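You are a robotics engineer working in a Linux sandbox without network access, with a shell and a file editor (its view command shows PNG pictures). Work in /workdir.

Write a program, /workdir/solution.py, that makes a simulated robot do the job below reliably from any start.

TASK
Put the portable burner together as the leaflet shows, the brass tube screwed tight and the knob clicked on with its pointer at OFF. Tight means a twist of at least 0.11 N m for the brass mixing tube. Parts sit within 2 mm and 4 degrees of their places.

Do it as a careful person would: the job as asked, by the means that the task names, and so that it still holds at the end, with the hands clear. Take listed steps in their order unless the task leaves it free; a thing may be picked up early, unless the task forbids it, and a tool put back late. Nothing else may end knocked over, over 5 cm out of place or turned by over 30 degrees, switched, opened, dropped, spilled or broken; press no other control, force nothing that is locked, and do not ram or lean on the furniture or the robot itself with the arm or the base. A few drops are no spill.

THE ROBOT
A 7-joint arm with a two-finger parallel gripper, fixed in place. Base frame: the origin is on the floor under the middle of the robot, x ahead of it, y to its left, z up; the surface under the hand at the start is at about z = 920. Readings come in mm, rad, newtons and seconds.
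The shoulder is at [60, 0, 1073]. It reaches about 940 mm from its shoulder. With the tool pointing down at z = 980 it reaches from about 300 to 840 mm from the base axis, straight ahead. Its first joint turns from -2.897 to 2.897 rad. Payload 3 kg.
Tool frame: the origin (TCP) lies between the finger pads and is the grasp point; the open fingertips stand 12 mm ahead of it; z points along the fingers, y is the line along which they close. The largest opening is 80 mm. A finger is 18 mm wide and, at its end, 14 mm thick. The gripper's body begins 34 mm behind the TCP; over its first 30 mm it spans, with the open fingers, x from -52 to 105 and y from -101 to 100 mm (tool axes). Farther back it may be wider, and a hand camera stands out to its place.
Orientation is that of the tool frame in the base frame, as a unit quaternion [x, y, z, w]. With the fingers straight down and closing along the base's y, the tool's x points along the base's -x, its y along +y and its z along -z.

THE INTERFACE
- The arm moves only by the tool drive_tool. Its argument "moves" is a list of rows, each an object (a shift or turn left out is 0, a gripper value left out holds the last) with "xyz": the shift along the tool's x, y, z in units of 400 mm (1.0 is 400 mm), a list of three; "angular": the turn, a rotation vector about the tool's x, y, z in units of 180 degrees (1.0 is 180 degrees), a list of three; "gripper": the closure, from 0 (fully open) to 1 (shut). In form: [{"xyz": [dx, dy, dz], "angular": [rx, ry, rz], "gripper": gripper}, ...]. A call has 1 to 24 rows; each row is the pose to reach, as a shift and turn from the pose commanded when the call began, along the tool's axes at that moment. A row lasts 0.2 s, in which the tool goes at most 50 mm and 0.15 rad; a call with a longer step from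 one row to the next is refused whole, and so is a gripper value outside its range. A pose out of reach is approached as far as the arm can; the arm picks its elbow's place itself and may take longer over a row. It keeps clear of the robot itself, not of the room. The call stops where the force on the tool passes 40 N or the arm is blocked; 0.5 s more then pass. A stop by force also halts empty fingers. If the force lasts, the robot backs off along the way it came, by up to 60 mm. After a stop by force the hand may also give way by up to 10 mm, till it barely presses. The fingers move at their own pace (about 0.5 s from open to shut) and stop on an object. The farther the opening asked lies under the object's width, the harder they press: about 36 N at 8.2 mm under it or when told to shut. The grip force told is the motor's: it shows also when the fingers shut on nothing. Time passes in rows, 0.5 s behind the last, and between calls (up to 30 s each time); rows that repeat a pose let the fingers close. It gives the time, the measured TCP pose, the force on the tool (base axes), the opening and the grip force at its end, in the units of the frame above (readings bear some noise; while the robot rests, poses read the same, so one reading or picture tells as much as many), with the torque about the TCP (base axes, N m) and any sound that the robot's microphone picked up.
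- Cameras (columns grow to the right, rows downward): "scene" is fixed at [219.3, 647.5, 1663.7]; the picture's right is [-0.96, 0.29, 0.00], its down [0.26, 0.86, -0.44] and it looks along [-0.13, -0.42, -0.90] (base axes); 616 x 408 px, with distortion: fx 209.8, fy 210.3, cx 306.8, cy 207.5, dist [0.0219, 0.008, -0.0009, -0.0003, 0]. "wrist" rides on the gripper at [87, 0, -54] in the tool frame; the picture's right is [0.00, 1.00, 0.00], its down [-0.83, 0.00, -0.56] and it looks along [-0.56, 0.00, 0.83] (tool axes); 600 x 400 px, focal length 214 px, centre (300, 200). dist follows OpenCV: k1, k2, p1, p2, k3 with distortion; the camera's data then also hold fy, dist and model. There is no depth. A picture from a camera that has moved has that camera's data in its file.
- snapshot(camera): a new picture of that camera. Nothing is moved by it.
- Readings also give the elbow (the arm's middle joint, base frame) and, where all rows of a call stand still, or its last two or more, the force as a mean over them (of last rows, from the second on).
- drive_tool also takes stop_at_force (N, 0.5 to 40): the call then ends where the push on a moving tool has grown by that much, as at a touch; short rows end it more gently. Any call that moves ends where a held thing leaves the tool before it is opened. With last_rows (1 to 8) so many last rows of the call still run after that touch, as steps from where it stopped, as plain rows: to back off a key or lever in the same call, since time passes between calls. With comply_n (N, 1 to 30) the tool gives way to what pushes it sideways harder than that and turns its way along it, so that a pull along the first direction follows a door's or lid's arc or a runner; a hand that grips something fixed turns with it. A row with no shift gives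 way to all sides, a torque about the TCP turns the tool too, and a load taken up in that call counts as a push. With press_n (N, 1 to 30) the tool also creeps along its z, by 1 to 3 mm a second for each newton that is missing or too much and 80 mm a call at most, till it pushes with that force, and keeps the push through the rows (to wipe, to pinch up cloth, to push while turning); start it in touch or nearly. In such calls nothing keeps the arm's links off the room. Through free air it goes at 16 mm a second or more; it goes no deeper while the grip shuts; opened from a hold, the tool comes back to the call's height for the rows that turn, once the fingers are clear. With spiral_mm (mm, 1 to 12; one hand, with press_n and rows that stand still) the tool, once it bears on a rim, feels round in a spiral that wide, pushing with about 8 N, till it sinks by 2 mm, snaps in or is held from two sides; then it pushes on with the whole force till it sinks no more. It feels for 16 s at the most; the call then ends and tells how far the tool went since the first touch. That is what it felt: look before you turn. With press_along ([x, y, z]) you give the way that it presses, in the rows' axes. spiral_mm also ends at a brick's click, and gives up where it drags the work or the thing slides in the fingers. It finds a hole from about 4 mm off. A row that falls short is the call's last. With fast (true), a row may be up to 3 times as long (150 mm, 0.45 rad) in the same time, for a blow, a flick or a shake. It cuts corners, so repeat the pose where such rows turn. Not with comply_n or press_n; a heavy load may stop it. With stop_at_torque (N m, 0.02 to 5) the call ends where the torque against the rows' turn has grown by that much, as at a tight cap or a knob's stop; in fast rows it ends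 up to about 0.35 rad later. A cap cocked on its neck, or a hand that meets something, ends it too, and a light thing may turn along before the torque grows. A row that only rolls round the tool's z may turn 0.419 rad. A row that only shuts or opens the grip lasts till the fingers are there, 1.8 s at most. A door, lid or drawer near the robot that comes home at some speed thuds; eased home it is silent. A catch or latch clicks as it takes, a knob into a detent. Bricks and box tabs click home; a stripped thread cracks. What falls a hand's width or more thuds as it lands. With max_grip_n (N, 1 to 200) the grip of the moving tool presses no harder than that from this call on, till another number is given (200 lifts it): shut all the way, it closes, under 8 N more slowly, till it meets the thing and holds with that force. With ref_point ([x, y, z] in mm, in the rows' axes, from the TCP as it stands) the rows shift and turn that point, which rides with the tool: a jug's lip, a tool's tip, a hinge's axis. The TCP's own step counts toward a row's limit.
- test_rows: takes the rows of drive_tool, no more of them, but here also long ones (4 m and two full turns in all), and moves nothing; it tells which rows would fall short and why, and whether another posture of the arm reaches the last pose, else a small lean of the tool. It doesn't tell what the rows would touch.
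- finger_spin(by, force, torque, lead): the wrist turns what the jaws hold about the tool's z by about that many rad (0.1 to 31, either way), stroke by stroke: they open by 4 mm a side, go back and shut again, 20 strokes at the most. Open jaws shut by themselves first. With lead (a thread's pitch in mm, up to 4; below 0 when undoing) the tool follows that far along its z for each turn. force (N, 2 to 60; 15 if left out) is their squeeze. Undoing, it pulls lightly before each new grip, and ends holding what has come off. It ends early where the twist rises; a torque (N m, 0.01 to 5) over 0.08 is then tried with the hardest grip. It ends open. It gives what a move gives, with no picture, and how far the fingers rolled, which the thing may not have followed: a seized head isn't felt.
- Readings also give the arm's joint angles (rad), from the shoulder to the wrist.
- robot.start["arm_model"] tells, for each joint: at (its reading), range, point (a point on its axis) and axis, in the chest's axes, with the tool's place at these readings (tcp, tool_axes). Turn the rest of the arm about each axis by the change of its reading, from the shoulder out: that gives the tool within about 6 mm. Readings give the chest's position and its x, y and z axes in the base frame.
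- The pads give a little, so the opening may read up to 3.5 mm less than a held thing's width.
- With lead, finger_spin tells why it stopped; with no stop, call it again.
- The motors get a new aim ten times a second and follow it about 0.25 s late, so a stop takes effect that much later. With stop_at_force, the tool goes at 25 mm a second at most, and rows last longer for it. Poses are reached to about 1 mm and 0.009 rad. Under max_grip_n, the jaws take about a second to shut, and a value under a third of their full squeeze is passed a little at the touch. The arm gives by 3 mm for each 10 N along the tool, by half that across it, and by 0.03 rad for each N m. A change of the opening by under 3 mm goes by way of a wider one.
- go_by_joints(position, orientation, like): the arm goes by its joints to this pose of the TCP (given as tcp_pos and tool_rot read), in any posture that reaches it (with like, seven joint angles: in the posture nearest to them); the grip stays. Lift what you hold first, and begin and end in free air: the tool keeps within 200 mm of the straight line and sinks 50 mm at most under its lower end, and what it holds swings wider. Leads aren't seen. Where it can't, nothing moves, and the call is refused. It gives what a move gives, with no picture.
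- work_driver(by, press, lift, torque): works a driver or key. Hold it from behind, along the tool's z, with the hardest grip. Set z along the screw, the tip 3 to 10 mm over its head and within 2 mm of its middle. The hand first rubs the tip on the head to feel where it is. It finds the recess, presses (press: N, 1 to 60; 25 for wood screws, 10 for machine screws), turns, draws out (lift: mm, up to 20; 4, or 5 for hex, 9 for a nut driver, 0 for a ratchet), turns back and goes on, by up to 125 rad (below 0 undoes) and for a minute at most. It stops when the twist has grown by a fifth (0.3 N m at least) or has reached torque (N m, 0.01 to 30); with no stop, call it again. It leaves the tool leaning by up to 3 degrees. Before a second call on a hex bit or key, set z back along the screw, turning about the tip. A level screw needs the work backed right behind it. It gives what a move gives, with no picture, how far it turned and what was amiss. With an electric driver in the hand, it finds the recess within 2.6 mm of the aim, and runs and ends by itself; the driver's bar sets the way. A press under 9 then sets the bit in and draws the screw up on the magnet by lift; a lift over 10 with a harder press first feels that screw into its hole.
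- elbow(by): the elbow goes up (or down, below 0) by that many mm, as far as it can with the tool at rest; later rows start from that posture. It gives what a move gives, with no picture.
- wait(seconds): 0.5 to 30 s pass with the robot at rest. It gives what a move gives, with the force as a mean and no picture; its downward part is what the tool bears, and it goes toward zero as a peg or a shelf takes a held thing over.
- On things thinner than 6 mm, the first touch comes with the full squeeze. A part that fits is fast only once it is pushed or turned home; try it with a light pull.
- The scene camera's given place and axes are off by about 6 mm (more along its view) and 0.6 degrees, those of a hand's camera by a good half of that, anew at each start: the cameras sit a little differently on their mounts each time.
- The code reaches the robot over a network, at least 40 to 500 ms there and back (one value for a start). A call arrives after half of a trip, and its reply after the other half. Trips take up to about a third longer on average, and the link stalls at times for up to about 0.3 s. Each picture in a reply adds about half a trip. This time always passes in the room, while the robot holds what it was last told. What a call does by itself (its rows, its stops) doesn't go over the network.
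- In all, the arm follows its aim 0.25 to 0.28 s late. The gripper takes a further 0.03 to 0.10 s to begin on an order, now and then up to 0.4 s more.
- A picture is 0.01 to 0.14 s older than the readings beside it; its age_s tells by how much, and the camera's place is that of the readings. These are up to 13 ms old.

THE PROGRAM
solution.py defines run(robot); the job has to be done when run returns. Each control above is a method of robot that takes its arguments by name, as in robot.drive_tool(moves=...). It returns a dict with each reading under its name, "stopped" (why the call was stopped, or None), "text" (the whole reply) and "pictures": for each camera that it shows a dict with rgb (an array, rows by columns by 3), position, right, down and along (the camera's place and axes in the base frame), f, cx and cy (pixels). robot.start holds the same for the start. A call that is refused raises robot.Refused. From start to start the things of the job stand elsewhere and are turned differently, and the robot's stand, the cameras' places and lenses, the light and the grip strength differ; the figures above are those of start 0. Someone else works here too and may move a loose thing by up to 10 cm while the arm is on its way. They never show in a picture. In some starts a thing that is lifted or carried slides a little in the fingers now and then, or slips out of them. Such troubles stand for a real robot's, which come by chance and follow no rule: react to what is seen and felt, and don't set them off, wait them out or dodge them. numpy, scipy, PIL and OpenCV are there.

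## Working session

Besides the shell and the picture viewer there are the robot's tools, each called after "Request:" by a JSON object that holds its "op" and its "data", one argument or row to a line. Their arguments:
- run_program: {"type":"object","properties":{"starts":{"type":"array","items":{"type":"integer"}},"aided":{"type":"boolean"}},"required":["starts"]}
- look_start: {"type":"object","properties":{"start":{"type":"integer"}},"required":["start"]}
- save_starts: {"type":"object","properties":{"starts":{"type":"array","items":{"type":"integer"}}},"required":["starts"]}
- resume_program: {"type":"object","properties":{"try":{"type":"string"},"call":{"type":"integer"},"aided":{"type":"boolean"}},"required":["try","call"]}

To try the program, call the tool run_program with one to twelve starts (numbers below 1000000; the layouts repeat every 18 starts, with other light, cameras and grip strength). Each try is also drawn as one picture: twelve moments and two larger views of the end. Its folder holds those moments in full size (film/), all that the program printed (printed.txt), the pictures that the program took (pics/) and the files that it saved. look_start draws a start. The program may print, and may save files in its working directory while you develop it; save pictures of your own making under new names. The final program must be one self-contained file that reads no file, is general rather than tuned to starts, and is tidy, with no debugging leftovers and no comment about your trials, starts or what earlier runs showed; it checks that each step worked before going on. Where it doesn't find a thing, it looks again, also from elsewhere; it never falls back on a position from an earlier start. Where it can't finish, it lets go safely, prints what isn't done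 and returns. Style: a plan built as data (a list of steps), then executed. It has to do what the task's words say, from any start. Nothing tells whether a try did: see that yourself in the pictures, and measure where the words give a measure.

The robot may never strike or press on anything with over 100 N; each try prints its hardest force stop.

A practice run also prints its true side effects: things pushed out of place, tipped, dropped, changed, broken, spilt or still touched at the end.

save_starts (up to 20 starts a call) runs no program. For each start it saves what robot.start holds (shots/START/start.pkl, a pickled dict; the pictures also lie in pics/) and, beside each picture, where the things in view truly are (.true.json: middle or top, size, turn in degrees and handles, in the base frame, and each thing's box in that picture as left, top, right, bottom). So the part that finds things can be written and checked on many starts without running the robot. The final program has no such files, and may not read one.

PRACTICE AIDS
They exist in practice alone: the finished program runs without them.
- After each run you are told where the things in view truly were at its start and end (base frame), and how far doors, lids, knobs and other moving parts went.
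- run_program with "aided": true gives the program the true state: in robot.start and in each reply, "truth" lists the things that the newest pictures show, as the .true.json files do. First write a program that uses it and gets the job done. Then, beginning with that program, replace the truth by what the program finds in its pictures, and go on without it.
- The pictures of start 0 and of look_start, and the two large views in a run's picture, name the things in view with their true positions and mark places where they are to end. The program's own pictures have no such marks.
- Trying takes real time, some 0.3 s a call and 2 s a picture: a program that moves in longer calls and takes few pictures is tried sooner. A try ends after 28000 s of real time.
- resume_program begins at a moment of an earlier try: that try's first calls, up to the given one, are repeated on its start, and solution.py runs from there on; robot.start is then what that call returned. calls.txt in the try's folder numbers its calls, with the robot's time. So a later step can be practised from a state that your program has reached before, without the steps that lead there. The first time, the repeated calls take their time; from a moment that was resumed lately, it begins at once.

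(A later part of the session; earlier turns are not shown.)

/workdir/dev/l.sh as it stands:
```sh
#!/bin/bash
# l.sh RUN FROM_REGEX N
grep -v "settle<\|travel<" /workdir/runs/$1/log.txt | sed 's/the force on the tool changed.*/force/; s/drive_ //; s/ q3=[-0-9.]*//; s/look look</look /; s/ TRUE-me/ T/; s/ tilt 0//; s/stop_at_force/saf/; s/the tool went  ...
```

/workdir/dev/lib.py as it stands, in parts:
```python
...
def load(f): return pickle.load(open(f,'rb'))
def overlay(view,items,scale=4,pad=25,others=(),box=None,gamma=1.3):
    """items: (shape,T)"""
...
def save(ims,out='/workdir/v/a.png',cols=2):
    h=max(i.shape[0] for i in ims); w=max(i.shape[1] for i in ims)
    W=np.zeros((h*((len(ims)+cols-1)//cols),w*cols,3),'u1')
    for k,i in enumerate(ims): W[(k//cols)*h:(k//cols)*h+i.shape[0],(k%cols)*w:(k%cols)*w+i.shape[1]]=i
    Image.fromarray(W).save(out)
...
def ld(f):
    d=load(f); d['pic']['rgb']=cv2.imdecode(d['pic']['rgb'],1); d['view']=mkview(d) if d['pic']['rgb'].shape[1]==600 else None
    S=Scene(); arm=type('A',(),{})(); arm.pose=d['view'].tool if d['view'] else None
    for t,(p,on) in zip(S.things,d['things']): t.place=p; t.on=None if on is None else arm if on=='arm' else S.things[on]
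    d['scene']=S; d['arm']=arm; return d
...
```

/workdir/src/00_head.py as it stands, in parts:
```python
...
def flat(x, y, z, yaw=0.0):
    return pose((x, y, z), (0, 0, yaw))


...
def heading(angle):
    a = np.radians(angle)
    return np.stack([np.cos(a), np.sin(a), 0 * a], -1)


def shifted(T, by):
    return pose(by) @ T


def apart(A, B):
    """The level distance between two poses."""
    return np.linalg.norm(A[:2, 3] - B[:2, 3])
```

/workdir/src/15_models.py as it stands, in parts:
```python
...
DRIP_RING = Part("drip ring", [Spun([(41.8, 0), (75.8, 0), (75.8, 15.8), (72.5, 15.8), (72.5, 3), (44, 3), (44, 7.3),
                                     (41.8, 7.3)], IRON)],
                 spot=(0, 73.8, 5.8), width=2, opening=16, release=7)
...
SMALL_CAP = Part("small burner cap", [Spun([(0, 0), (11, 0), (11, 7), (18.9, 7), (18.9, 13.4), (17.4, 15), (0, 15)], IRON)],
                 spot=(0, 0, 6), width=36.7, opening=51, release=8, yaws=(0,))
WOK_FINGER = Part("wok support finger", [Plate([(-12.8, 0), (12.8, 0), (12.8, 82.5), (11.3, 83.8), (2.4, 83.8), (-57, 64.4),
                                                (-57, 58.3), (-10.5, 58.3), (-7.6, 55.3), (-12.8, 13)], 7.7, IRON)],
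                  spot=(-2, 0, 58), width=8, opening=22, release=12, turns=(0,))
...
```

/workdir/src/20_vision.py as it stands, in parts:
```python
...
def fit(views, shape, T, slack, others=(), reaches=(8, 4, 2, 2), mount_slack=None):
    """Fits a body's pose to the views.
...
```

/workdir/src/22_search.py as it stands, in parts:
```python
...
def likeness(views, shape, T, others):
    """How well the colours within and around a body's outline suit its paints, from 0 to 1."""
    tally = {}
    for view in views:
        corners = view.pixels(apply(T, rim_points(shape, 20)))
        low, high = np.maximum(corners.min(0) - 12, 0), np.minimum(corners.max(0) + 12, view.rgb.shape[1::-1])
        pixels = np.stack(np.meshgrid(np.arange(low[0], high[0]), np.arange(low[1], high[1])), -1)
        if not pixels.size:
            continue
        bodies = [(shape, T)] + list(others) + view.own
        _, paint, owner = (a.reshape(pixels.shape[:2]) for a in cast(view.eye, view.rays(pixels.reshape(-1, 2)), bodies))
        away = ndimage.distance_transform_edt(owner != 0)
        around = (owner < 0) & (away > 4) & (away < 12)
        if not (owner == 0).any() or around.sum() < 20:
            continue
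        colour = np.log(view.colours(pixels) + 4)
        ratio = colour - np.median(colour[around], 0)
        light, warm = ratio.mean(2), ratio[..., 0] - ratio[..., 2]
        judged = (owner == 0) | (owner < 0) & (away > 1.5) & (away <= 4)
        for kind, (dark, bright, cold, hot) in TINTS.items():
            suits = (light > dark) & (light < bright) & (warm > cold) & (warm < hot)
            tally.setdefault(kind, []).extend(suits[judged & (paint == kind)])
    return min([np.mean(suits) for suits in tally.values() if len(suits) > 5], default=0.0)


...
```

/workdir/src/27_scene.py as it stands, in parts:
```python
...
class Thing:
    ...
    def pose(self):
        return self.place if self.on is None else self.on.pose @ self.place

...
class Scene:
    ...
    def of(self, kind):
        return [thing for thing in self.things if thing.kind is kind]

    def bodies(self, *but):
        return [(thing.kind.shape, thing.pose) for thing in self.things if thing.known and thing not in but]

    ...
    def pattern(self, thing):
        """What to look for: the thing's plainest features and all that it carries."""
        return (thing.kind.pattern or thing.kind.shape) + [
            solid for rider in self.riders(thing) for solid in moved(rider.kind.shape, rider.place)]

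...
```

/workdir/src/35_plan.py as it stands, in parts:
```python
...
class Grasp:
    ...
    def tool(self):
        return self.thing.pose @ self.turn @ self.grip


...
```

```bash
cd /workdir && python3 - <<'E'
import re,glob
import numpy as np
for f in sorted(glob.glob('runs/018*/log.txt')):
    part=None; out=[]
    L=open(f).read().split('\n')
    for i,l in enumerate(L):
        if l.startswith('====='): part=l[6:]
        if l.startswith('    hold') and 'bring_over' in L[i-1]:
            m=re.match(r'\s+hold \[(.*?)\] lean \[(.*?)\] fit (\S+) true (?:\[(.*?)\])?.*TRUE-me \[(.*?)\] yaw (\S+) tilt (\S+)',l)
            if m:
                e=np.array(m[5].split(),float)
                if np.linalg.norm(e)>2.0: out.append(f"   {part[:14]} #{L[i-1].split()[0]} err {e} lean [{m[2]}] fit {m[3]} tilt {m[7]}")
    print(f.split('/')[1]); print('\n'.join(out))
E
dev/l.sh 018_start36 '===== wok' 400 150 | grep -v "judge\|pick_up\|approach" | head -70
```

```text
018_start36
   wok support fi #185 err [-5.   4.2  1.7] lean [-3.2 -0. ] fit 0.89/37/1 tilt 0
   wok support fi #199 err [-3.1  3.2 -1.2] lean [-3.2 -0. ] fit 0.95/40/1 tilt 4
   wok support fi #211 err [-2.7  2.3 -1.4] lean [-3.4  0. ] fit 0.95/41/1 tilt 4
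   wok support fi #225 err [ 0.1  3.  -1.6] lean [-3.4  0. ] fit 1.00/42/1 tilt 5
   wok support fi #247 err [-4.7  3.9  0.2] lean [1.  0.1] fit 0.91/43/1 tilt 1
   wok support fi #259 err [-3.9  3.7 -0.3] lean [ 1.2 -0.1] fit 0.90/40/1 tilt 1
   wok support fi #307 err [ -4.    3.7 -11.9] lean [-4.5 -0. ] fit 0.97/38/1 tilt 11
   wok support fi #321 err [ -2.8   3.1 -10.2] lean [-3.1  0.1] fit 1.00/37/1 tilt 10
   wok support fi #335 err [ -0.2   2.9 -11.2] lean [-4.3 -0. ] fit 0.98/41/1 tilt 11
018_start39

018_start40
   drip ring #52 err [ 0.6 -0.1 -2.6] lean [ 0.  -0.9] fit 0.84/146/18 tilt 1
   small burner c #117 err [ 0.4 -1.6  1.6] lean [4.3 0.1] fit 0.61/38/1 tilt 1
   small burner c #141 err [ 0.1 -0.8 -2.6] lean [-5.1  0. ] fit 1.00/7/18 tilt 0
018_start41
   drip ring #54 err [-0.3 -0.2 -3.1] lean [ 0.2 -0.8] fit 0.76/144/1 tilt 1
018_start43
   wok support fi #209 err [-4.4  3.1  2.1] lean [-4.   0.2] fit 0.97/33/1 tilt 0
   wok support fi #221 err [-2.4  2.  -1.7] lean [-4.   0.2] fit 0.94/36/1 tilt 4
018_start44
   drip ring #54 err [-0.   0.1 -2. ] lean [ 0.  -0.7] fit 0.78/149/1 tilt 1
   wok support fi #190 err [-2.2  3.2  2.7] lean [-2.2  0.2] fit 1.00/34/1 tilt 0
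018_start45
   drip ring #57 err [ 0.4  0.1 -2.5] lean [ 0.2 -0.6] fit 0.84/144/18 tilt 1
018_start48
   drip ring #54 err [ 0.5  0.1 -2.4] lean [ 0.2 -0.7] fit 0.77/145/1 tilt 1
   wok support fi #184 err [-4.1  1.   3. ] lean [-3.4  0.1] fit 0.94/36/1 tilt 0
018_start49
   drip ring #48 err [-0.5 -0.3 -2. ] lean [ 0.3 -0.6] fit 0.78/144/1 tilt 1
   wok support fi #178 err [-2.1  2.4  2.4] lean [-3.3  0. ] fit 1.00/34/1 tilt 0
   wok support fi #231 err [5.8 5.1 4.3] lean [-7.3 -0.1] fit 1.00/20/18 tilt 0
   wok support fi #243 err [ 1.8  1.5 -1.2] lean [-7.3 -0.1] fit 1.00/15/18 tilt 7
   wok support fi #255 err [ 1.9  1.2 -1.1] lean [-7.3 -0.1] fit 1.00/15/18 tilt 7
   wok support fi #290 err [1.6 2.  2.7] lean [-2.5 -0. ] fit 1.00/21/18 tilt 0
018_start50
   brass mixing t #37 err [-1.8 -0.9  0.6] lean [-9.2 -0.1] fit 1.00/37/1 tilt 0
018_start51
   drip ring #57 err [ 0.   0.  -2.3] lean [ 0.3 -1. ] fit 0.84/143/1 tilt 1
   cap ring #128 err [ 0.2  0.5 -2.6] lean [ 3.5 -0.4] fit 0.95/76/1 tilt 2
   small burner c #221 err [ 0.2 -2.5  1.6] lean [9.1 0.2] fit 0.85/20/18 tilt 1
   small burner c #232 err [ 0.4 -2.5 -0.1] lean [18.9  0. ] fit 0.96/23/18 tilt 9
   wok support fi #294 err [-3.3  0.6  2.1] lean [-1.5 -0.1] fit 1.00/34/1 tilt 0
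   wok support fi #307 err [-2.9  0.7  0.3] lean [-1.5 -0.1] fit 0.93/43/1 tilt 2
018_start53

===== wok support finger
 grasp cost 9.8 lean 0 wrist -65
164 look bring_over
 hold [ 2.6 -0. 70.1] lean [-0.1 0. ] fit 1.00/3/18 true [ 2.4 -0.1 70.5] T [ 0.2 0.1 -0.4] yaw 0
165 401.0 set_down<fit_part n6 {'saf': 4} p=[ 498.4 -124.5 1064.5] F=[ 0.3 -0.5 -0.9] gap=8.0 
166 403.9 set_down<fit_part n14 {'saf': 4} p=[ 498.2 -124. 1048.2] F=[ 0. -0.2 0.6] gap=8.0 stopped in row 12: force
167 look set_down
 hold [ 2.6 -0. 70.1] lean [-0.1 0. ] fit 0.69/13/18 true [ 1.9 -0.1 70.5] T [ 0.5 0.5 -0.4] yaw 0
 miss [0.5 0.1 0.4] turn [ 0.1 -0. 0.2]
 miss [0.5 0.1 0.4] turn [ 0.1 -0. 0.2]
168 407.3 open_to<let_go n1 p=[ 497.1 -123.8 1048.3] F=[-0.7 -0.4 -0.2] gap=20.0 
169 409.3 withdraw<fit_part n7 p=[ 498.4 -124.5 1082.4] F=[-0.6 0.5 0.4] gap=20.0 
170 look fit_part
 SEATED wok support finger [ 0. 0.8 -0. ] r[-0.3 -0. -0.1] share 0.62/34 T [0. 0.6 0. ] yaw 0 cpu 133
===== wok support finger
 grasp cost 9.1 lean 0 wrist 113
185 look bring_over
 hold [ 3.4 0.1 72.9] lean [-3.2 -0. ] fit 0.89/37/1 true [-3.2 -0.2 71.2] T [-5. 4.2 1.7] yaw 0
186 437.6 set_down<fit_part n6 {'saf': 4} p=[ 480.5 15.7 1068.4] F=[-0.2 0. -1.7] gap=7.8 
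189 441.5 set_down<fit_part n14 {'saf': 4} p=[ 480.3 17.1 1061.1] F=[-0.4 0.6 -0.1] gap=7.8 stopped in row 7: force
190 look set_down
 hold [ 3.4 0.1 72.9] lean [-3.2 -0. ] fit 0.93/29/1 true [-0.5 -0.1 74.1] T [-3. 2.6 -0.9] yaw 0 tilt 3
 miss [0.2 0.5 9.9] turn [-0. 0. -0.2]
191 443.9 press<set_down n8 {'press_n': 7} p=[ 480.4 16.9 1061. ] F=[-0.6 0.5 4.9] gap=7.8 
192 look set_down
 hold [ 3.4 0.1 72.9] lean [-3.2 -0. ] fit 0.93/29/1 true [-0.6 0. 74.2] T [-3.1 2.6 -1. ] yaw 0 tilt 4
 miss [ 0.3 0.5 10. ] turn [ 0.1 0. -0.2]
193 460.9 press<set_down n3 {'press_n': 7, 'spiral_mm': 3} p=[ 480.2 15.7 1060.8] F=[ 2.2 -0.4 6.6] gap=7.8 went: [-0.1, -1.1, -0.4]
194 look set_down
 hold [ 3.4 0.1 72.9] lean [-3.2 -0. ] fit 0.90/30/1 true [-1.8 -0.9 73.5] T [-3.4 4. -0.4] yaw -0 tilt 4
 miss [ 0.8 -1.6 9.4] turn [-0.7 -0.6 -0.4]
195 463.0 set_down<fit_part n6 p=[ 479.4 15.7 1073.5] F=[-1.2 0.2 -1.3] gap=7.8 
199 look bring_over
 hold [ 3.4 0.1 72.9] lean [-3.2 -0. ] fit 0.95/40/1 true [-1. -0.5 74.3] T [-3.1 3.2 -1.2] yaw 0 tilt 4
200 469.3 set_down<fit_part n6 {'saf': 4} p=[ 479.6 16.6 1069.2] F=[-0.2 0.2 -1. ] gap=7.8 
201 471.2 set_down<fit_part n14 {'saf': 4} p=[ 480.1 16.7 1060.7] F=[ 0. -0.4 0.5] gap=7.8 stopped in row 7: force
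202 look set_down
 hold [ 3.4 0.1 72.9] lean [-3.2 -0. ] fit 0.94/31/1 true [-0.5 -0.2 74.5] T [-2.9 2.7 -1.4] yaw 0 tilt 4
 miss [0.4 0.3 9.4] turn [-0.1 -0.1 0.1]
203 473.6 press<set_down n8 {'press_n': 7} p=[ 480.4 16.6 1060.7] F=[-0.8 0.3 4.8] gap=7.8 
204 look set_down
 hold [ 3.4 0.1 72.9] lean [-3.2 -0. ] fit 0.94/31/1 true [-0.6 -0.1 74.4] T [-3. 2.6 -1.3] yaw 0 tilt 4
 miss [0.5 0.4 9.3] turn [ 0. -0. 0.1]
205 490.6 press<set_down n3 {'press_n': 7, 'spiral_mm': 3} p=[ 477.9 16.4 1060.8] F=[2.3 0. 6. ] gap=7.8 went: [-2.4, -0.5, 0.1]
206 look set_down
 hold [ 3.4 0.1 72.9] lean [-3.2 -0. ] fit 0.93/30/1 true [-1.4 -0.2 74.6] T [-3.6 3.3 -1.5] yaw -0 tilt 4
 miss [-0.8 0. 9.5] turn [ 0.1 -0.8 -0.6]
207 492.7 set_down<fit_part n6 p=[ 476.7 17. 1074.1] F=[-0.5 0.3 -1.3] gap=7.8 
211 look bring_over
 hold [ 2.4 0.1 73.1] lean [-3.4 0. ] fit 0.95/41/1 true [-1.1 -0. 74.6] T [-2.7 2.3 -1.4] yaw 0 tilt 4
212 499.0 set_down<fit_part n6 {'saf': 4} p=[ 480.5 16.2 1068.7] F=[ 0.4 0. -1.6] gap=7.8 
215 502.9 set_down<fit_part n14 {'saf': 4} p=[ 480.8 15.1 1060.3] F=[-0.1 0.4 -0.4] gap=7.8 stopped in row 7: force
216 look set_down
 hold [ 2.4 0.1 73.1] lean [-3.4 0. ] fit 0.92/26/1 true [-0.6 0.5 74.4] T [-2.6 1.6 -1.1] yaw 0 tilt 5
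 miss [-0.1 -0.5 9.1] turn [ 0.1 -0.1 -0.1]
217 505.4 press<set_down n8 {'press_n': 7} p=[ 481. 15. 1060.2] F=[-0.7 -0.2 4.8] gap=7.8 
218 look set_down
 hold [ 2.4 0.1 73.1] lean [-3.4 0. ] fit 0.92/25/1 true [-0.6 0.5 75. ] T [-2.7 1.6 -1.8] yaw 0 tilt 5
 miss [-0. -0.4 8.8] turn [ 0.2 0. -0.1]
219 511.8 press<set_down n3 {'press_n': 7, 'spiral_mm': 3} p=[ 482. 18. 1060.4] F=[-1.4 -1.2 0.6] gap=7.8 went: [1.1, 3.1, 0.2] | stopped in row 3: it
220 look set_down
 hold [ 2.4 0.1 73.1] lean [-3.4 0. ] fit 0.90/30/1 true [-0.6 -0.8 74.6] T [-1.9 2.6 -1.3] yaw 0 tilt 5
 miss [0.2 1.5 9.3] turn [-1. 0.8 0. ]
221 513.9 set_down<fit_part n6 p=[ 482.1 19.3 1077.3] F=[ 1.3 -0.1 -1.4] gap=7.8 
SETBACK ("it doesn't go into its place",)
225 look bring_over
 hold [ 2.4 0.1 73.1] lean [-3.4 0. ] fit 1.00/42/1 true [-0.5 -0. 74.9] T [ 0.1 3. -1.6] yaw 0 tilt 5
226 523.7 set_down<put_aside n6 {'saf': 4} p=[ 694.8 -264.7 1022.7] F=[ 0.2 -0.8 -1.3] gap=7.8 
227 525.7 set_down<put_aside n14 {'saf': 4} p=[ 694.8 -265.2 1014.5] F=[-0.1 -0.2 0.3] gap=7.8 stopped in row 7: force
228 look set_down
```

```bash
cd /workdir && cat >> dev/lib.py <<'E'
def true_pose(t):
    T = flat(*t['centre'][:2], t['foot_top_z'][0], t['yaw']); n = t['name']
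    if 'case' in n: T = T @ pose((0, 20, 58))
    if 'wok' in n and t['tilt'] < 20: T = T @ pose((22.3, 0, 0))
    if 'knob' in n: T = T @ flat(0, 0, 0, 90)
    return T
def held_of(d): return next((t for t in d['scene'].things if t.on is d['arm']),None)
def truth_of(d,t,T=None):
    c=[u for u in d['truth'] or [] if u['name']==t.kind.name]
    return min(c,key=lambda u:np.linalg.norm((true_pose(u)-(t.pose if T is None else T))[:3,3])) if c else None
E
cat > dev/e14.py <<'E'
exec(open('/workdir/dev/lib.py').read())
import collections
R=collections.defaultdict(list)
for run in sorted(glob.glob('/workdir/runs/01[78]_*')):
    fs=sorted(glob.glob(run+'/snap*'))
    for a,f in zip(fs,fs[1:]):
        if 'bring_over' in f and 'pick_up' in a:
            d=ld(f); h=held_of(d); u=truth_of(d,h)
            if u is None: continue
            e=d['view'].tool[:3,:3].T@(true_pose(u)-h.pose)[:3,3]
            R[h.kind.name].append(np.r_[e,u['tilt']])
            if np.linalg.norm(e)>2.2 and h.kind is not DRIP_RING or u['tilt']>1.5: print(run[-11:],f.split('_')[2],h.kind.name,e,u['tilt'])
for k,v in R.items(): print(k,len(v),np.median(v,0),np.std(v,0))
print(np.array(R['drip ring']).T)
print(u)
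E
python3 dev/e14.py
```

```text
/017_start8 042 brass mixing tube [ 2.21  0.46 -2.28] 0
/017_start8 123 large burner crown [ 2.97  0.15 -2.19] 0
/017_start8 166 cap ring [1.88 0.08 1.66] 1
/017_start8 194 small burner crown [ 2.01 -0.   -2.09] 0
/017_start8 220 small burner cap [ 2.1   0.13 -2.64] 1
/017_start8 251 wok support finger [ 2.63  0.04 -2.16] 0
/017_start8 284 wok support finger [ 1.18  0.1  -2.74] 0
/017_start8 317 wok support finger [ 1.95 -0.05 -1.8 ] 0
/017_start8 341 wok support finger [ 2.08 -0.15 -1.97] 0
/017_start8 370 gas knob [ 2.29 -0.21 -2.32] 0
018_start36 247 wok support finger [-8.1  -0.13 -0.27] 1
018_start40 094 cap ring [ 2.75 -0.67 -0.28] 0
018_start40 141 small burner cap [ 0.98 -0.06  2.46] 0
018_start51 128 cap ring [-0.92  0.27  3.64] 2
brass mixing tube 18 [ 0.6   0.15 -0.22  0.  ] [0.69 0.37 0.77 0.23]
drip ring 29 [0.54 0.3  2.46 1.  ] [2.59 0.38 0.86 0.18]
large burner crown 13 [0.23 0.01 0.2  0.  ] [1.02 0.46 0.71 0.  ]
cap ring 12 [-0.17  0.1   0.25  0.  ] [1.09 0.43 1.07 0.6 ]
small burner crown 12 [ 0.09  0.02 -0.05  0.  ] [0.93 0.4  0.65 0.37]
small burner cap 11 [-0.2   0.03  0.07  1.  ] [0.94 0.28 1.18 0.5 ]
wok support finger 47 [-0.24 -0.02  0.21  0.  ] [1.41 0.45 0.75 0.24]
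gas knob 13 [ 0.15 -0.06 -0.    0.  ] [0.79 0.41 0.66 0.  ]
[[-4.32  4.15  0.72  0.54  0.69  0.8  -0.69  0.85  0.92  0.25 -0.05  1.16  0.17 -0.28 -0.53 -0.72  3.08 -3.09 -4.79 -4.55  1.25  0.11  3.2   5.44  2.64  3.29  4.55 -2.98 -2.08]
 [ 0.13 -0.05  0.42  0.03  0.62  0.2   0.16  0.07  0.11  0.28 -0.11  0.6   1.05  0.39  1.11  0.56  0.3   0.51  0.69 -0.1   0.61 -0.35  0.64  0.24  0.05  0.65  0.49  0.42 -0.64]
 [ 1.73  3.02  2.41  2.74  3.05  2.45  2.77  2.64  2.83  2.5   2.36  2.21  1.84  3.01  2.99  2.46 -0.26  1.85  2.04  4.74  3.38  1.38  2.33  2.92  2.91  2.37  1.39  2.93  1.09]
 [ 1.    1.    1.    1.    1.    1.    1.    1.    1.    1.    1.    1.    1.    1.    1.    1.    1.    1.    1.    1.    1.    1.    1.    1.    1.    1.    1.    1.    0.  ]]
{'name': 'gas knob', 'centre': [391.0, -106.0, 1026.0], 'size': [36.0, 36.0, 22.0], 'yaw': -88.0, 'tilt': 0, 'foot_top_z': [1015.0, 1037.0]}
```

```bash
cd /workdir && python3 - <<'E'
import re,glob
import numpy as np
for f in sorted(glob.glob('runs/018*/log.txt')):
    S=open(f).read().split('===== ')[1:]
    row=[]
    for s in S:
        n=s.split('\n')[0]; o=''
        for l in s.split('\n'):
            if 'look<bring_over' in l: o+='B'
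            if 'press<set_down' in l: o+='s' if 'spiral' in l else 'p'
            if 'press<click' in l: o+='S' if 'spiral' in l else 'P'
            if 'look<centre' in l: o+='c'
            if 'finger screw' in l: o+='f'
            if 'SETBACK' in l: o+='!'
        row.append(o[:22])
    print(f.split('/')[1][-2:],' '.join(f'{r:7s}' for r in row))
print()
for f in sorted(glob.glob('runs/018*/log.txt')):
    for l in open(f):
        if 'SEATED' in l:
            m=re.match(r'\s+SEATED (.*?) \[(.*?)\] r\[(.*?)\] share (\S+) TRUE-me \[(.*?)\]',l)
            if not m: print(l); continue
            e=np.array(m[2].split(),float); t=np.array(m[5].split(),float); r=np.array(m[3].split(),float)
            if np.linalg.norm(e)>1.3 or np.linalg.norm(t)>1.6 or np.linalg.norm(r)>2 or float(m[4].split('/')[0])<0.5: print(f.split('/')[1][-2:],m[1][:14],'fit',e,r,m[4],'true',t)
E
```

```text
36 Bpff    B       B       Bc      Bcc     B       B       BpsBpsBps!BpsBpsBpsccc BpsBpsBps!BpsBpsc B       BP     
39 Bff     Bc      Bpccc   B       Bcc     !!!!!! 
40 Bpff    B       B       Bc      Bcc     Bccc    Bc      Bccc    B       Bccc    BBP    
41 Bpff    B       !!     
43 Bff     Bpccc   B       Bcc     Bcc     B       Bpsc    BpsBpsccc Bpccc   B       BP     
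44 Bpff    B       B       Bpcc    Bccc    Bcc     B       Bpsccc  B       Bp      BP     
45 Bpsff   B       Bc      !Bc     Bpcc    Bc      Bcc     Bp      Bpccc   Bpsccc  BP     
48 Bpff    B       Bc      Bc      Bccc    Bc      B       Bpsccc  Bccc    B       BP     
49 Bff     Bc      B       B       Bccc    B       B       Bpsccc  B       BpsBpsBps!BpsBpsccc BP     
50 Bpf     Bc      B       !!!    
51 Bpf     Bccc    Bp      !Bccc   !Bc     !!!!BpsBccc Bpccc   BpsBpsccc Bccc    Bccc    BP     
53 Bff     B       Bc      Bcc     Bcc     B       Bcc     Bpcc    Bc      Bp      BBP    

36 wok support fi fit [-3.3 -0.1 -0.2] [ 0. -1.  0.] 1.00/49 true [ 3.2 -2.3 -4. ]
39 cap ring fit [-0.9  0.6  0.1] [-0.   0.1 -0. ] 0.68/50 true [1.4 0.8 0. ]
40 brass mixing t fit [0.2 1.3 0. ] [ 0.3 -0.   0. ] 0.68/82 true [0.2 0.5 0. ]
40 small burner c fit [ 0.3 -0.1  0. ] [0.  0.1 0. ] 0.49/70 true [ 0.7 -0.5  0. ]
40 small burner c fit [1.5 0.5 0.1] [-0.   0.1  0. ] 1.00/16 true [0.2 1.1 0. ]
40 wok support fi fit [ 0.  -0.3 -0. ] [ 0.  -0.   1.9] 0.46/35 true [ 1.1 -0.2  0. ]
43 drip ring fit [-0.8 -0.5  1. ] [-0.   0.1 -0. ] 0.78/131 true [-0.2 -1.   0. ]
43 wok support fi fit [ 0.1  0.5 -0. ] [-0.2  0.  -2.2] 0.14/21 true [0.7 0.3 0. ]
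44 large burner c fit [-1.3  1.1  0.8] [-0.3 -0.2  0. ] 0.84/343 true [-1.8 -0.5  0. ]
44 gas knob fit [-1.3  0.  -0.1] [ 0.3 -0.1 -0.3] 0.81/103 true [-0.3  0.   0. ]
45 wok support fi fit [-2.9 -0.2 -0.1] [ 0.  -0.9  0.7] 0.97/36 true [-2.2  2.7 -4. ]
45 wok support fi fit [-0.2 -0.3  0. ] [ 0.1 -0.  -0.2] 1.00/18 true [-2.2 -1.8 -4. ]
49 wok support fi fit [-0.   0.3  0. ] [-0.1  0.  -1.1] 0.37/35 true [ 0.  -0.3  0. ]
51 drip ring fit [0.8 0.9 0.5] [0.1 0.2 0. ] 0.82/139 true [-0.6  0.9  0. ]
51 large burner c fit [-0.7  1.   0.5] [-0.2  0.1 -0. ] 0.80/337 true [-0.4 -0.1  0. ]
51 cap ring fit [-0.5 -0.  -0. ] [ 0.  -0.1  0. ] 0.39/23 true [-0.5 -0.1  0. ]
51 wok support fi fit [-0.1  0.2  0. ] [-0.1 -0.  -0.1] 1.00/12 true [-0.6 -2.6 -4. ]
53 cap ring fit [ 0.4 -0.   0. ] [-0.2  0.3 -0. ] 0.44/34 true [ 0.1 -0.8  0. ]
53 wok support fi fit [-0.1  0.7  0. ] [-0.3 -0.  -0.4] 0.46/35 true [ 0.8 -0.3  0. ]
```

```bash
cd /workdir && cat > dev/e15.py <<'E'
exec(open('/workdir/dev/lib.py').read())
for run in ('018_start45','018_start36'):
    prev=None
    for f in sorted(glob.glob(f'/workdir/runs/{run}/snap*')):
        d=load(f); w=[(t['centre'],t['tilt'],t['foot_top_z'][0]) for t in d['truth'] if 'wok' in t['name'] and 1010<t['centre'][2]<1026 and (t['tilt']>0 or t['foot_top_z'][0]<977)]
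        if w: print(run,f.split('/')[-1][5:-4],w)
print(d['keys'])
E
python3 dev/e15.py; dev/l.sh 018_start45 '===== wok' 400 150 | grep -v "judge\|pick_up\|approach" | sed -n 20,62p
```

```text
018_start45 242_look-centre [([657.0, -60.0, 1020.0], 1, 978.0)]
018_start45 245_look-centre [([657.0, -60.0, 1021.0], 1, 978.0)]
018_start45 248_look-centre [([657.0, -60.0, 1021.0], 2, 978.0)]
018_start45 251_look-fit_part [([654.0, -57.0, 1019.0], 5, 974.0)]
018_start45 255_look-approach [([654.0, -57.0, 1019.0], 5, 974.0)]
018_start45 257_look-pick_up [([654.0, -57.0, 1019.0], 5, 974.0)]
018_start45 265_look-bring_over [([654.0, -57.0, 1019.0], 5, 974.0)]
018_start45 268_look-set_down [([654.0, -57.0, 1019.0], 5, 974.0)]
018_start45 270_look-set_down [([654.0, -57.0, 1019.0], 4, 974.0)]
018_start45 272_look-set_down [([662.0, 54.0, 1020.0], 1, 978.0)]
018_start45 275_look-centre [([664.0, 56.0, 1022.0], 4, 978.0)]
018_start45 278_look-centre [([664.0, 56.0, 1023.0], 6, 978.0)]
018_start45 281_look-centre [([665.0, 56.0, 1024.0], 6, 978.0)]
018_start45 284_look-fit_part [([660.0, 51.0, 1019.0], 5, 974.0)]
018_start45 288_look-approach [([660.0, 51.0, 1019.0], 5, 974.0)]
018_start45 290_look-pick_up [([660.0, 51.0, 1019.0], 5, 974.0)]
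018_start45 300_look-bring_over [([660.0, 51.0, 1019.0], 5, 974.0)]
018_start45 305_look-set_down [([660.0, 51.0, 1019.0], 5, 974.0)]
018_start45 307_look-click_on [([661.0, 51.0, 1019.0], 5, 974.0)]
018_start36 266_look-set_down [([495.0, 3.0, 1022.0], 3, 978.0)]
018_start36 269_look-centre [([495.0, 4.0, 1022.0], 3, 978.0)]
018_start36 272_look-centre [([494.0, 3.0, 1022.0], 4, 978.0)]
018_start36 275_look-centre [([495.0, 4.0, 1022.0], 4, 978.0)]
018_start36 278_look-fit_part [([500.0, 1.0, 1019.0], 5, 974.0)]
018_start36 283_look-approach [([500.0, 1.0, 1019.0], 5, 974.0)]
018_start36 285_look-pick_up [([500.0, 1.0, 1019.0], 5, 974.0)]
018_start36 293_look-bring_over [([500.0, 1.0, 1019.0], 5, 974.0)]
018_start36 298_look-set_down [([500.0, 1.0, 1019.0], 5, 974.0), ([622.0, -96.0, 1021.0], 1, 978.0)]
018_start36 300_look-set_down [([499.0, 2.0, 1019.0], 5, 974.0), ([622.0, -96.0, 1020.0], 1, 978.0)]
018_start36 302_look-set_down [([621.0, -96.0, 1020.0], 1, 978.0)]
018_start36 316_look-set_down [([620.0, -93.0, 1019.0], 5, 974.0)]
018_start36 330_look-set_down [([619.0, -95.0, 1019.0], 5, 974.0)]
['stopped', 'text', 'taken', 'truth', 'pictures']
190 480.9 withdraw<fit_part n7 p=[ 527.9 -67.1 1083. ] F=[-0.4 -0.1 0.4] gap=20.0 
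191 look fit_part
 SEATED wok support finger [-0.2 0.9 0. ] r[-0.3 0. 0.3] share 0.81/37 T [0.1 0.6 0. ] yaw -0 cpu 141
===== wok support finger
 grasp cost 9.1 lean 0 wrist 119
206 look bring_over
 hold [ 1.1 -0. 69.8] lean [0.2 0. ] fit 0.52/42/18 true [ 0.1 0.4 70.1] T [ 0.9 -0.5 -0.4] yaw -0
207 516.8 set_down<fit_part n6 {'saf': 4} p=[ 536.1 73.3 1065. ] F=[ 0. 0.3 -0.8] gap=7.8 
210 521.0 set_down<fit_part n14 {'saf': 4} p=[ 535.5 74.1 1060.3] F=[-0.2 0.7 0.1] gap=7.8 stopped in row 5: force
211 look set_down
 hold [ 1.1 -0. 69.8] lean [0.2 0. ] fit 0.22/18/18 true [ 0.4 0.5 70.1] T [ 0.8 -0.2 -0.3] yaw 0
 miss [-0.6 -0.6 12.3] turn [-0.1 -0. -0.4]
212 525.2 press<set_down n8 {'press_n': 7} p=[ 535.5 74. 1049.5] F=[0.6 3.8 0.7] gap=7.8 
213 look set_down
 hold [ 1.1 -0. 69.8] lean [0.2 0. ] fit 0.75/8/18 true [ 0.2 0.1 69.5] T [ 0.7 -0.6 0.3] yaw 0
 miss [-0.4 -0.2 1.7] turn [ 0.2 -0.1 -0.3]
 miss [-0.4 -0.2 1.7] turn [ 0.2 -0.1 -0.3]
214 528.7 open_to<let_go n1 p=[ 535.5 73.2 1049.5] F=[ 0.6 -0.4 -0.1] gap=20.2 
215 530.9 withdraw<fit_part n7 p=[ 536.2 73.7 1083. ] F=[-0.9 -0.5 -0.2] gap=20.2 
216 look fit_part
 SEATED wok support finger [ 0.2 0.5 -0. ] r[-0.2 -0.1 0.6] share 1.00/34 T [0.2 0.2 0. ] yaw -0 cpu 153
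===== wok support finger
 grasp cost 9.8 lean 0 wrist 106
232 look bring_over
 hold [-2.4 0. 70.3] lean [-0.2 0. ] fit 1.00/39/1 true [-3. 0.3 70.3] T [ 0.6 -0.2 0.1] yaw 0
233 567.3 set_down<fit_part n6 {'saf': 4} p=[ 670.1 -74.9 1065.3] F=[-1.6 0.6 -1.4] gap=7.9 
236 571.7 set_down<fit_part n14 {'saf': 4} p=[ 669.1 -73.9 1059.9] F=[-0.6 0.9 -2.1] gap=7.9 stopped in row 6: force
237 look set_down
 hold [-2.4 0. 70.3] lean [-0.2 0. ] fit 1.00/36/1 true [-3.1 0.1 70. ] T [ 0.5 -0.5 0.3] yaw -0
 miss [-0.7 0.2 11.7] turn [ 0. 0. -0.1]
238 574.6 press<set_down n8 {'press_n': 7} p=[ 669.1 -73.6 1048.3] F=[-1.8 0.5 5.6] gap=7.9 
239 look set_down
 hold [ 4.5 0.1 69.1] lean [-8.1 0. ] fit 0.85/34/18 true [-3. -0.2 70.3] T [ 4.8 -5.7 -1.2] yaw 0
 miss [-5. 5.4 1.2] turn [ 5.7 5.3 -0.1]
 miss [-5. 5.4 1.2] turn [ 5.7 5.3 -0.1]
240 578.9 centre<fit_part n7 {'saf': 5} p=[ 669.6 -74. 1048.5] F=[-0.8 0.1 0.1] gap=7.9 stopped in row 4: force
241 580.6 centre<fit_part n7 {'saf': 3} p=[ 669.5 -73.9 1048.5] F=[ 0.1 -0.2 0.1] gap=7.9 stopped in row 4: force
242 look centre
 miss [-5. 5.2 1.3] turn [ 5.9 5.7 -0. ]
243 582.7 centre<fit_part n7 {'saf': 5} p=[ 670.1 -74.4 1049.4] F=[ 0.2 -0.5 -0.8] gap=7.9 stopped in row 5: force
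244 584.3 centre<fit_part n7 {'saf': 3} p=[ 670.2 -74.6 1048.9] F=[ 0.2 -0.3 -0.4] gap=7.9 stopped in row 4: force
245 look centre
 miss [-4.8 4.6 1.6] turn [6. 5.8 0.1]
```

```bash
cd /workdir && cat > dev/e16.py <<'E'
exec(open('/workdir/dev/lib.py').read())
import collections
R=collections.defaultdict(list); ims=[]
for run in sorted(glob.glob('/workdir/runs/018_*')):
    seen=set()
    for f in sorted(glob.glob(run+'/snap*pick_up*')):
        d=ld(f); S=d['scene']; v=d['view']
        t=min([t for t in S.things if isinstance(t.kind,Part) and t.known and t.on is not S.case],key=lambda t:apart(t.pose@pose((0,0,0)),v.tool)-np.hypot(*t.kind.spot[:2]))
        if t.kind is WOK_FINGER or t.kind in seen: continue
        seen.add(t.kind)
        o=S.bodies(t); fo=fit([v],S.pattern(t),t.pose,[3,3,0,0,0,0],o,(5,3,2,2)); lk=likeness([v],t.kind.shape,fo.pose,o)
        R[t.kind.name].append((fo.share,lk))
        if t.kind is SMALL_CAP and len(ims)<6: ims.append(overlay(v,[(t.kind.shape,fo.pose)],400,others=o)); print(run,fo.share,lk)
for k,v in R.items(): print(k); print(np.array(v).T)
save(ims,cols=3)
E
python3 dev/e16.py
```

```text
/workdir/runs/018_start36 0.881578947368421 0.7991543340380549
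/workdir/runs/018_start39 0.5492957746478874 0.27951234017246507
/workdir/runs/018_start40 0.9859154929577465 0.0
/workdir/runs/018_start43 1.0 0.9242718446601942
/workdir/runs/018_start44 1.0 0.9948289578361177
/workdir/runs/018_start45 0.9846153846153847 0.9591364687740941
brass mixing tube
[[0.83 0.85 0.68 0.68 0.66 0.86 0.57 0.6  0.75 0.59 0.61 0.62]
 [0.91 0.9  0.93 0.88 0.76 0.97 0.77 0.84 0.88 0.76 0.69 0.77]]
drip ring
[[0.55 0.62 0.63 0.65 0.59 0.71 0.64 0.6  0.71 0.7  0.75 0.55]
 [0.73 0.7  0.77 0.73 0.74 0.74 0.75 0.74 0.76 0.73 0.82 0.74]]
large burner crown
[[0.88 0.79 0.91 0.88 0.87 0.9  0.88 0.88 0.89 0.84 0.88 0.83]
 [0.44 0.4  0.5  0.51 0.43 0.55 0.54 0.51 0.5  0.51 0.56 0.52]]
cap ring
[[0.72 0.71 0.79 0.74 0.68 0.06 0.79 0.76 0.78 0.77 0.74]
 [0.6  0.45 0.59 0.59 0.47 0.58 0.62 0.67 0.62 0.6  0.51]]
small burner crown
[[0.99 0.86 0.64 0.83 0.89 0.69 0.7  0.81 0.74 0.89]
 [0.84 0.83 0.94 0.86 0.96 0.86 0.88 0.89 0.95 0.91]]
small burner cap
[[0.88 0.55 0.99 1.   1.   0.98 0.92 1.   0.59 0.81]
 [0.8  0.28 0.   0.92 0.99 0.96 0.82 0.   0.22 0.99]]
gas knob
[[0.98 1.   0.99 0.91 0.87 0.93 0.94 0.98 0.98]
 [0.96 0.96 0.85 0.86 0.86 0.76 0.95 0.75 0.88]]
```

View /workdir/v/a.png

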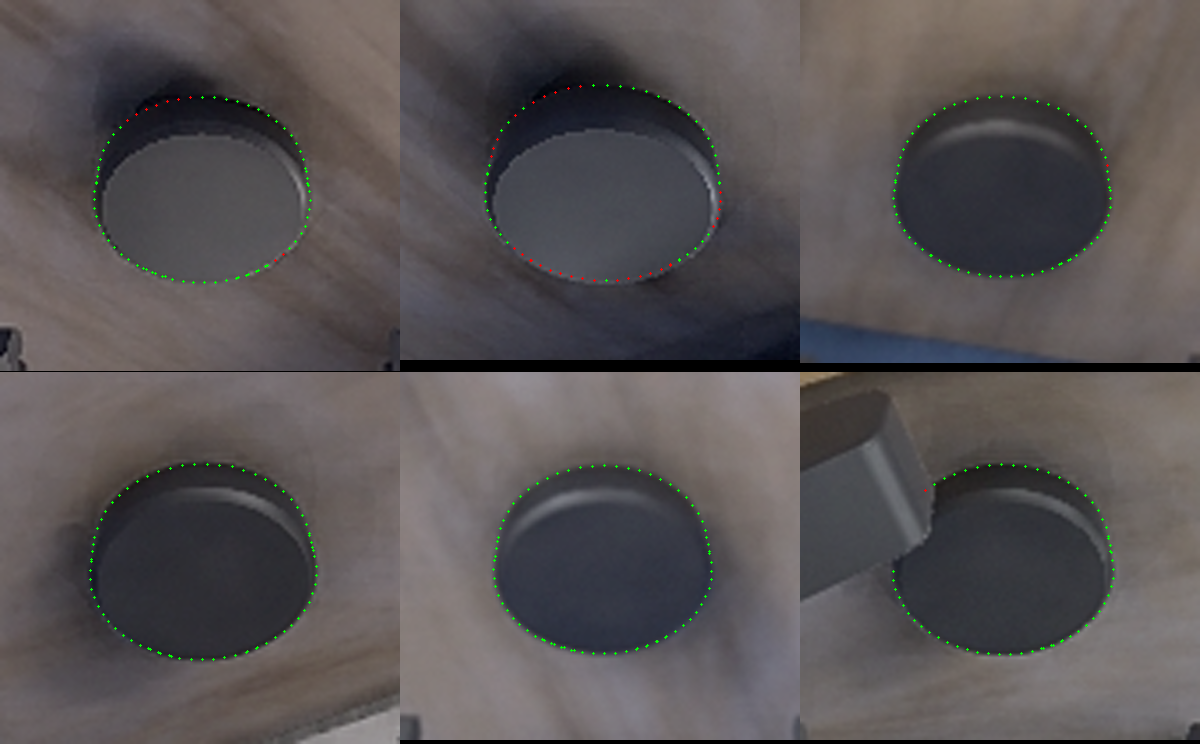

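```bash
cd /workdir && cat > dev/e17.py <<'E'
exec(open('/workdir/dev/lib.py').read())
import collections
rng=np.random.default_rng(0)
def one(run):
    R=[]
    for f in sorted(glob.glob(run+'/snap*pick_up*')+glob.glob(run+'/snap*approach*')):
        d=ld(f); S=d['scene']; v=d['view']; w='hover' if 'pick_up' in f else 'top'
        for t in S.things:
            if isinstance(t.kind,Part) and t.known and t.on is None and apart(t.pose,v.tool)<(220 if w=='top' else np.hypot(*t.kind.spot[:2])+12):
                u=truth_of(d,t)
                o=S.bodies(t); fo=fit([v],S.pattern(t),t.pose,[3,3,0,0,0,0],o,(5,3,2,2))
                if fo.count>=12 and u and apart(true_pose(u),t.pose)<4: R.append((t.kind.name,w,1,fo.share,fo.count,f))
                T=shifted(t.pose,rng.uniform(25,70)*heading(rng.uniform(0,360))); fo=fit([v],S.pattern(t),T,[3,3,0,0,0,0],o,(5,3,2,2))
                if fo.count>=12: R.append((t.kind.name,w,0,fo.share,fo.count,f))
    return R
from multiprocessing import Pool
with Pool(2) as p: R=sum(p.map(one,sorted(glob.glob('/workdir/runs/018_*'))),[])
for k in sorted({r[:2] for r in R}):
    a=sorted((r[3],r[4]) for r in R if r[:2]==k and r[2]); b=sorted(((r[3],r[4]) for r in R if r[:2]==k and not r[2]),reverse=True)
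    print(k,len(a),'present',' '.join(f'{s:.2f}/{n}' for s,n in a[:4]),'| absent',' '.join(f'{s:.2f}/{n}' for s,n in b[:4]))
E
python3 dev/e17.py
```

```text
('brass mixing tube', 'hover') 12 present 0.57/80 0.59/78 0.60/83 0.61/77 | absent 0.18/33 0.10/70 0.08/53 0.04/77
('brass mixing tube', 'top') 13 present 0.47/55 0.57/56 0.58/55 0.60/55 | absent 0.32/62 0.22/41 0.14/74 0.11/54
('cap ring', 'hover') 13 present 0.68/208 0.71/205 0.72/206 0.74/205 | absent 0.08/235 0.08/213 0.08/151 0.08/156
('cap ring', 'top') 25 present 0.73/230 0.80/209 0.82/209 0.82/210 | absent 0.32/203 0.17/141 0.16/116 0.15/182
('drip ring', 'hover') 12 present 0.55/222 0.55/211 0.59/224 0.60/221 | absent 0.17/206 0.13/190 0.12/187 0.11/202
('drip ring', 'top') 12 present 0.80/236 0.83/237 0.86/236 0.86/236 | absent 0.21/228 0.21/238 0.16/237 0.15/234
('gas knob', 'hover') 11 present 0.87/79 0.91/82 0.93/86 0.94/82 | absent 0.15/81 0.07/84 0.05/75 0.01/77
('gas knob', 'top') 63 present 0.83/58 0.86/59 0.87/60 0.87/55 | absent 0.40/35 0.34/53 0.33/88 0.26/61
('large burner crown', 'hover') 12 present 0.79/368 0.83/374 0.84/380 0.87/373 | absent 0.11/424 0.11/349 0.08/262 0.07/417
('large burner crown', 'top') 24 present 0.96/159 0.98/321 0.98/241 1.00/415 | absent 0.25/113 0.24/164 0.20/30 0.20/301
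('small burner cap', 'hover') 18 present 0.46/71 0.49/71 0.51/75 0.53/75 | absent 0.07/67 0.07/61 0.06/63 0.06/67
('small burner cap', 'top') 32 present 0.38/63 0.42/31 0.43/63 0.48/31 | absent 0.42/24 0.25/73 0.23/61 0.19/27
('small burner crown', 'hover') 11 present 0.64/83 0.69/83 0.70/83 0.74/76 | absent 0.11/83 0.07/69 0.06/78 0.06/35
('small burner crown', 'top') 20 present 0.71/56 0.74/57 0.80/55 0.81/57 | absent 0.31/32 0.18/57 0.15/55 0.14/58
```

```bash
cd /workdir && for f in runs/018*/log.txt; do grep "finger screw" $f | sed 's/.*p=\[[^ ]* *[^ ]* *[^ ]* *\([^ ]*\)\] F.*fingers rolled/\1 rolled/; s/strokes: //; s/stopped: the twist at the wrist//' | tr '\n' ';'; echo; done; cat > dev/e18.py <<'E'
exec(open('/workdir/dev/lib.py').read())
f=[f for f in sorted(glob.glob('/workdir/runs/018_start40/snap*pick_up*'))][5]; d=ld(f); S=d['scene']; v=d['view']; t=S.of(SMALL_CAP)[0]
import inspect
src=open('/workdir/src/22_search.py').read().replace("    return min([np.mean","    print({k:(len(s),np.mean(s) if s else 0) for k,s in tally.items()}, around.sum(), np.unique(owner,return_counts=True))\n    return min([np.mean")
exec(src); print(likeness([v],t.kind.shape,t.pose,S.bodies(t)))
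print([(k,u.kind.name) for k,u in enumerate([u for u in S.things if u.known and u is not t],1)])
E
python3 dev/e18.py
```

```text
1007.4 rolled: 18.151 | 7;1007.1 rolled: 0.367 | 2 |  rose to the torque asked for;
1006.7 rolled: 18.151 | 7;1006.3 rolled: 0.716 | 2 |  rose to the torque asked for;
1008.4 rolled: 18.151 | 7;1008.9 rolled: 0.559 | 2 |  rose to the torque asked for;
1006.8 rolled: 18.151 | 7;1006.7 rolled: 0.663 | 2 |  rose to the torque asked for;
1008.1 rolled: 18.326 | 7; 37  190.8 finger screw_tight<fit_part n0 {'by': 22, 'force': 20, 'torque': 0.16, 'lead': 1.0} p=[ 539.5   -2.9 1008. ] F=[-0.6  0.1  0.7] gap=33.2 q3=0.0 fingers rolled: 0.367 | 2 |  rose to the torque asked for;
1005.8 rolled: 18.151 | 7;1005.8 rolled: 0.541 | 2 |  rose to the torque asked for;
1008.3 rolled: 18.151 | 7;1008.8 rolled: 0.716 | 2 |  rose to the torque asked for;
1005.8 rolled: 18.151 | 7;1005.5 rolled: 0.384 | 2 |  rose to the torque asked for;
 33  151.9 finger screw_tight<fit_part n0 {'by': 22, 'force': 20, 'torque': 0.16, 'lead': 1.0} p=[ 606.2  -12.2 1006. ] F=[-0.7  0.2 -0.1] gap=32.8 q3=-0.1 fingers rolled: 18.151 | 7; 34  171.4 finger screw_tight<fit_part n0 {'by': 22, 'force': 20, 'torque': 0.16, 'lead': 1.0} p=[ 606.1  -12.  1006. ] F=[ 0.  -0.4  0.1] gap=34.1 q3=-0.0 fingers rolled: 0.384 | 2 |  rose to the torque asked for;
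1006.2 rolled: 18.186 | 8 |  rose to the torque asked for;
1005.7 rolled: 18.658 | 9 |  rose to the torque asked for;
1006.8 rolled: 18.326 | 7;1006.7 rolled: 0.716 | 2 |  rose to the torque asked for;
{} 0 (array([0, 3]), array([2325, 3734]))
0.0
[(1, 'case'), (2, 'finger rest'), (3, 'wall'), (4, 'hob'), (5, 'leaflet'), (6, 'drip ring'), (7, 'large burner crown'), (8, 'cap ring'), (9, 'small burner crown'), (10, 'brass mixing tube'), (11, 'gas knob'), (12, 'wok support finger'), (13, 'wok support finger'), (14, 'wok support finger'), (15, 'wok support finger')]
```

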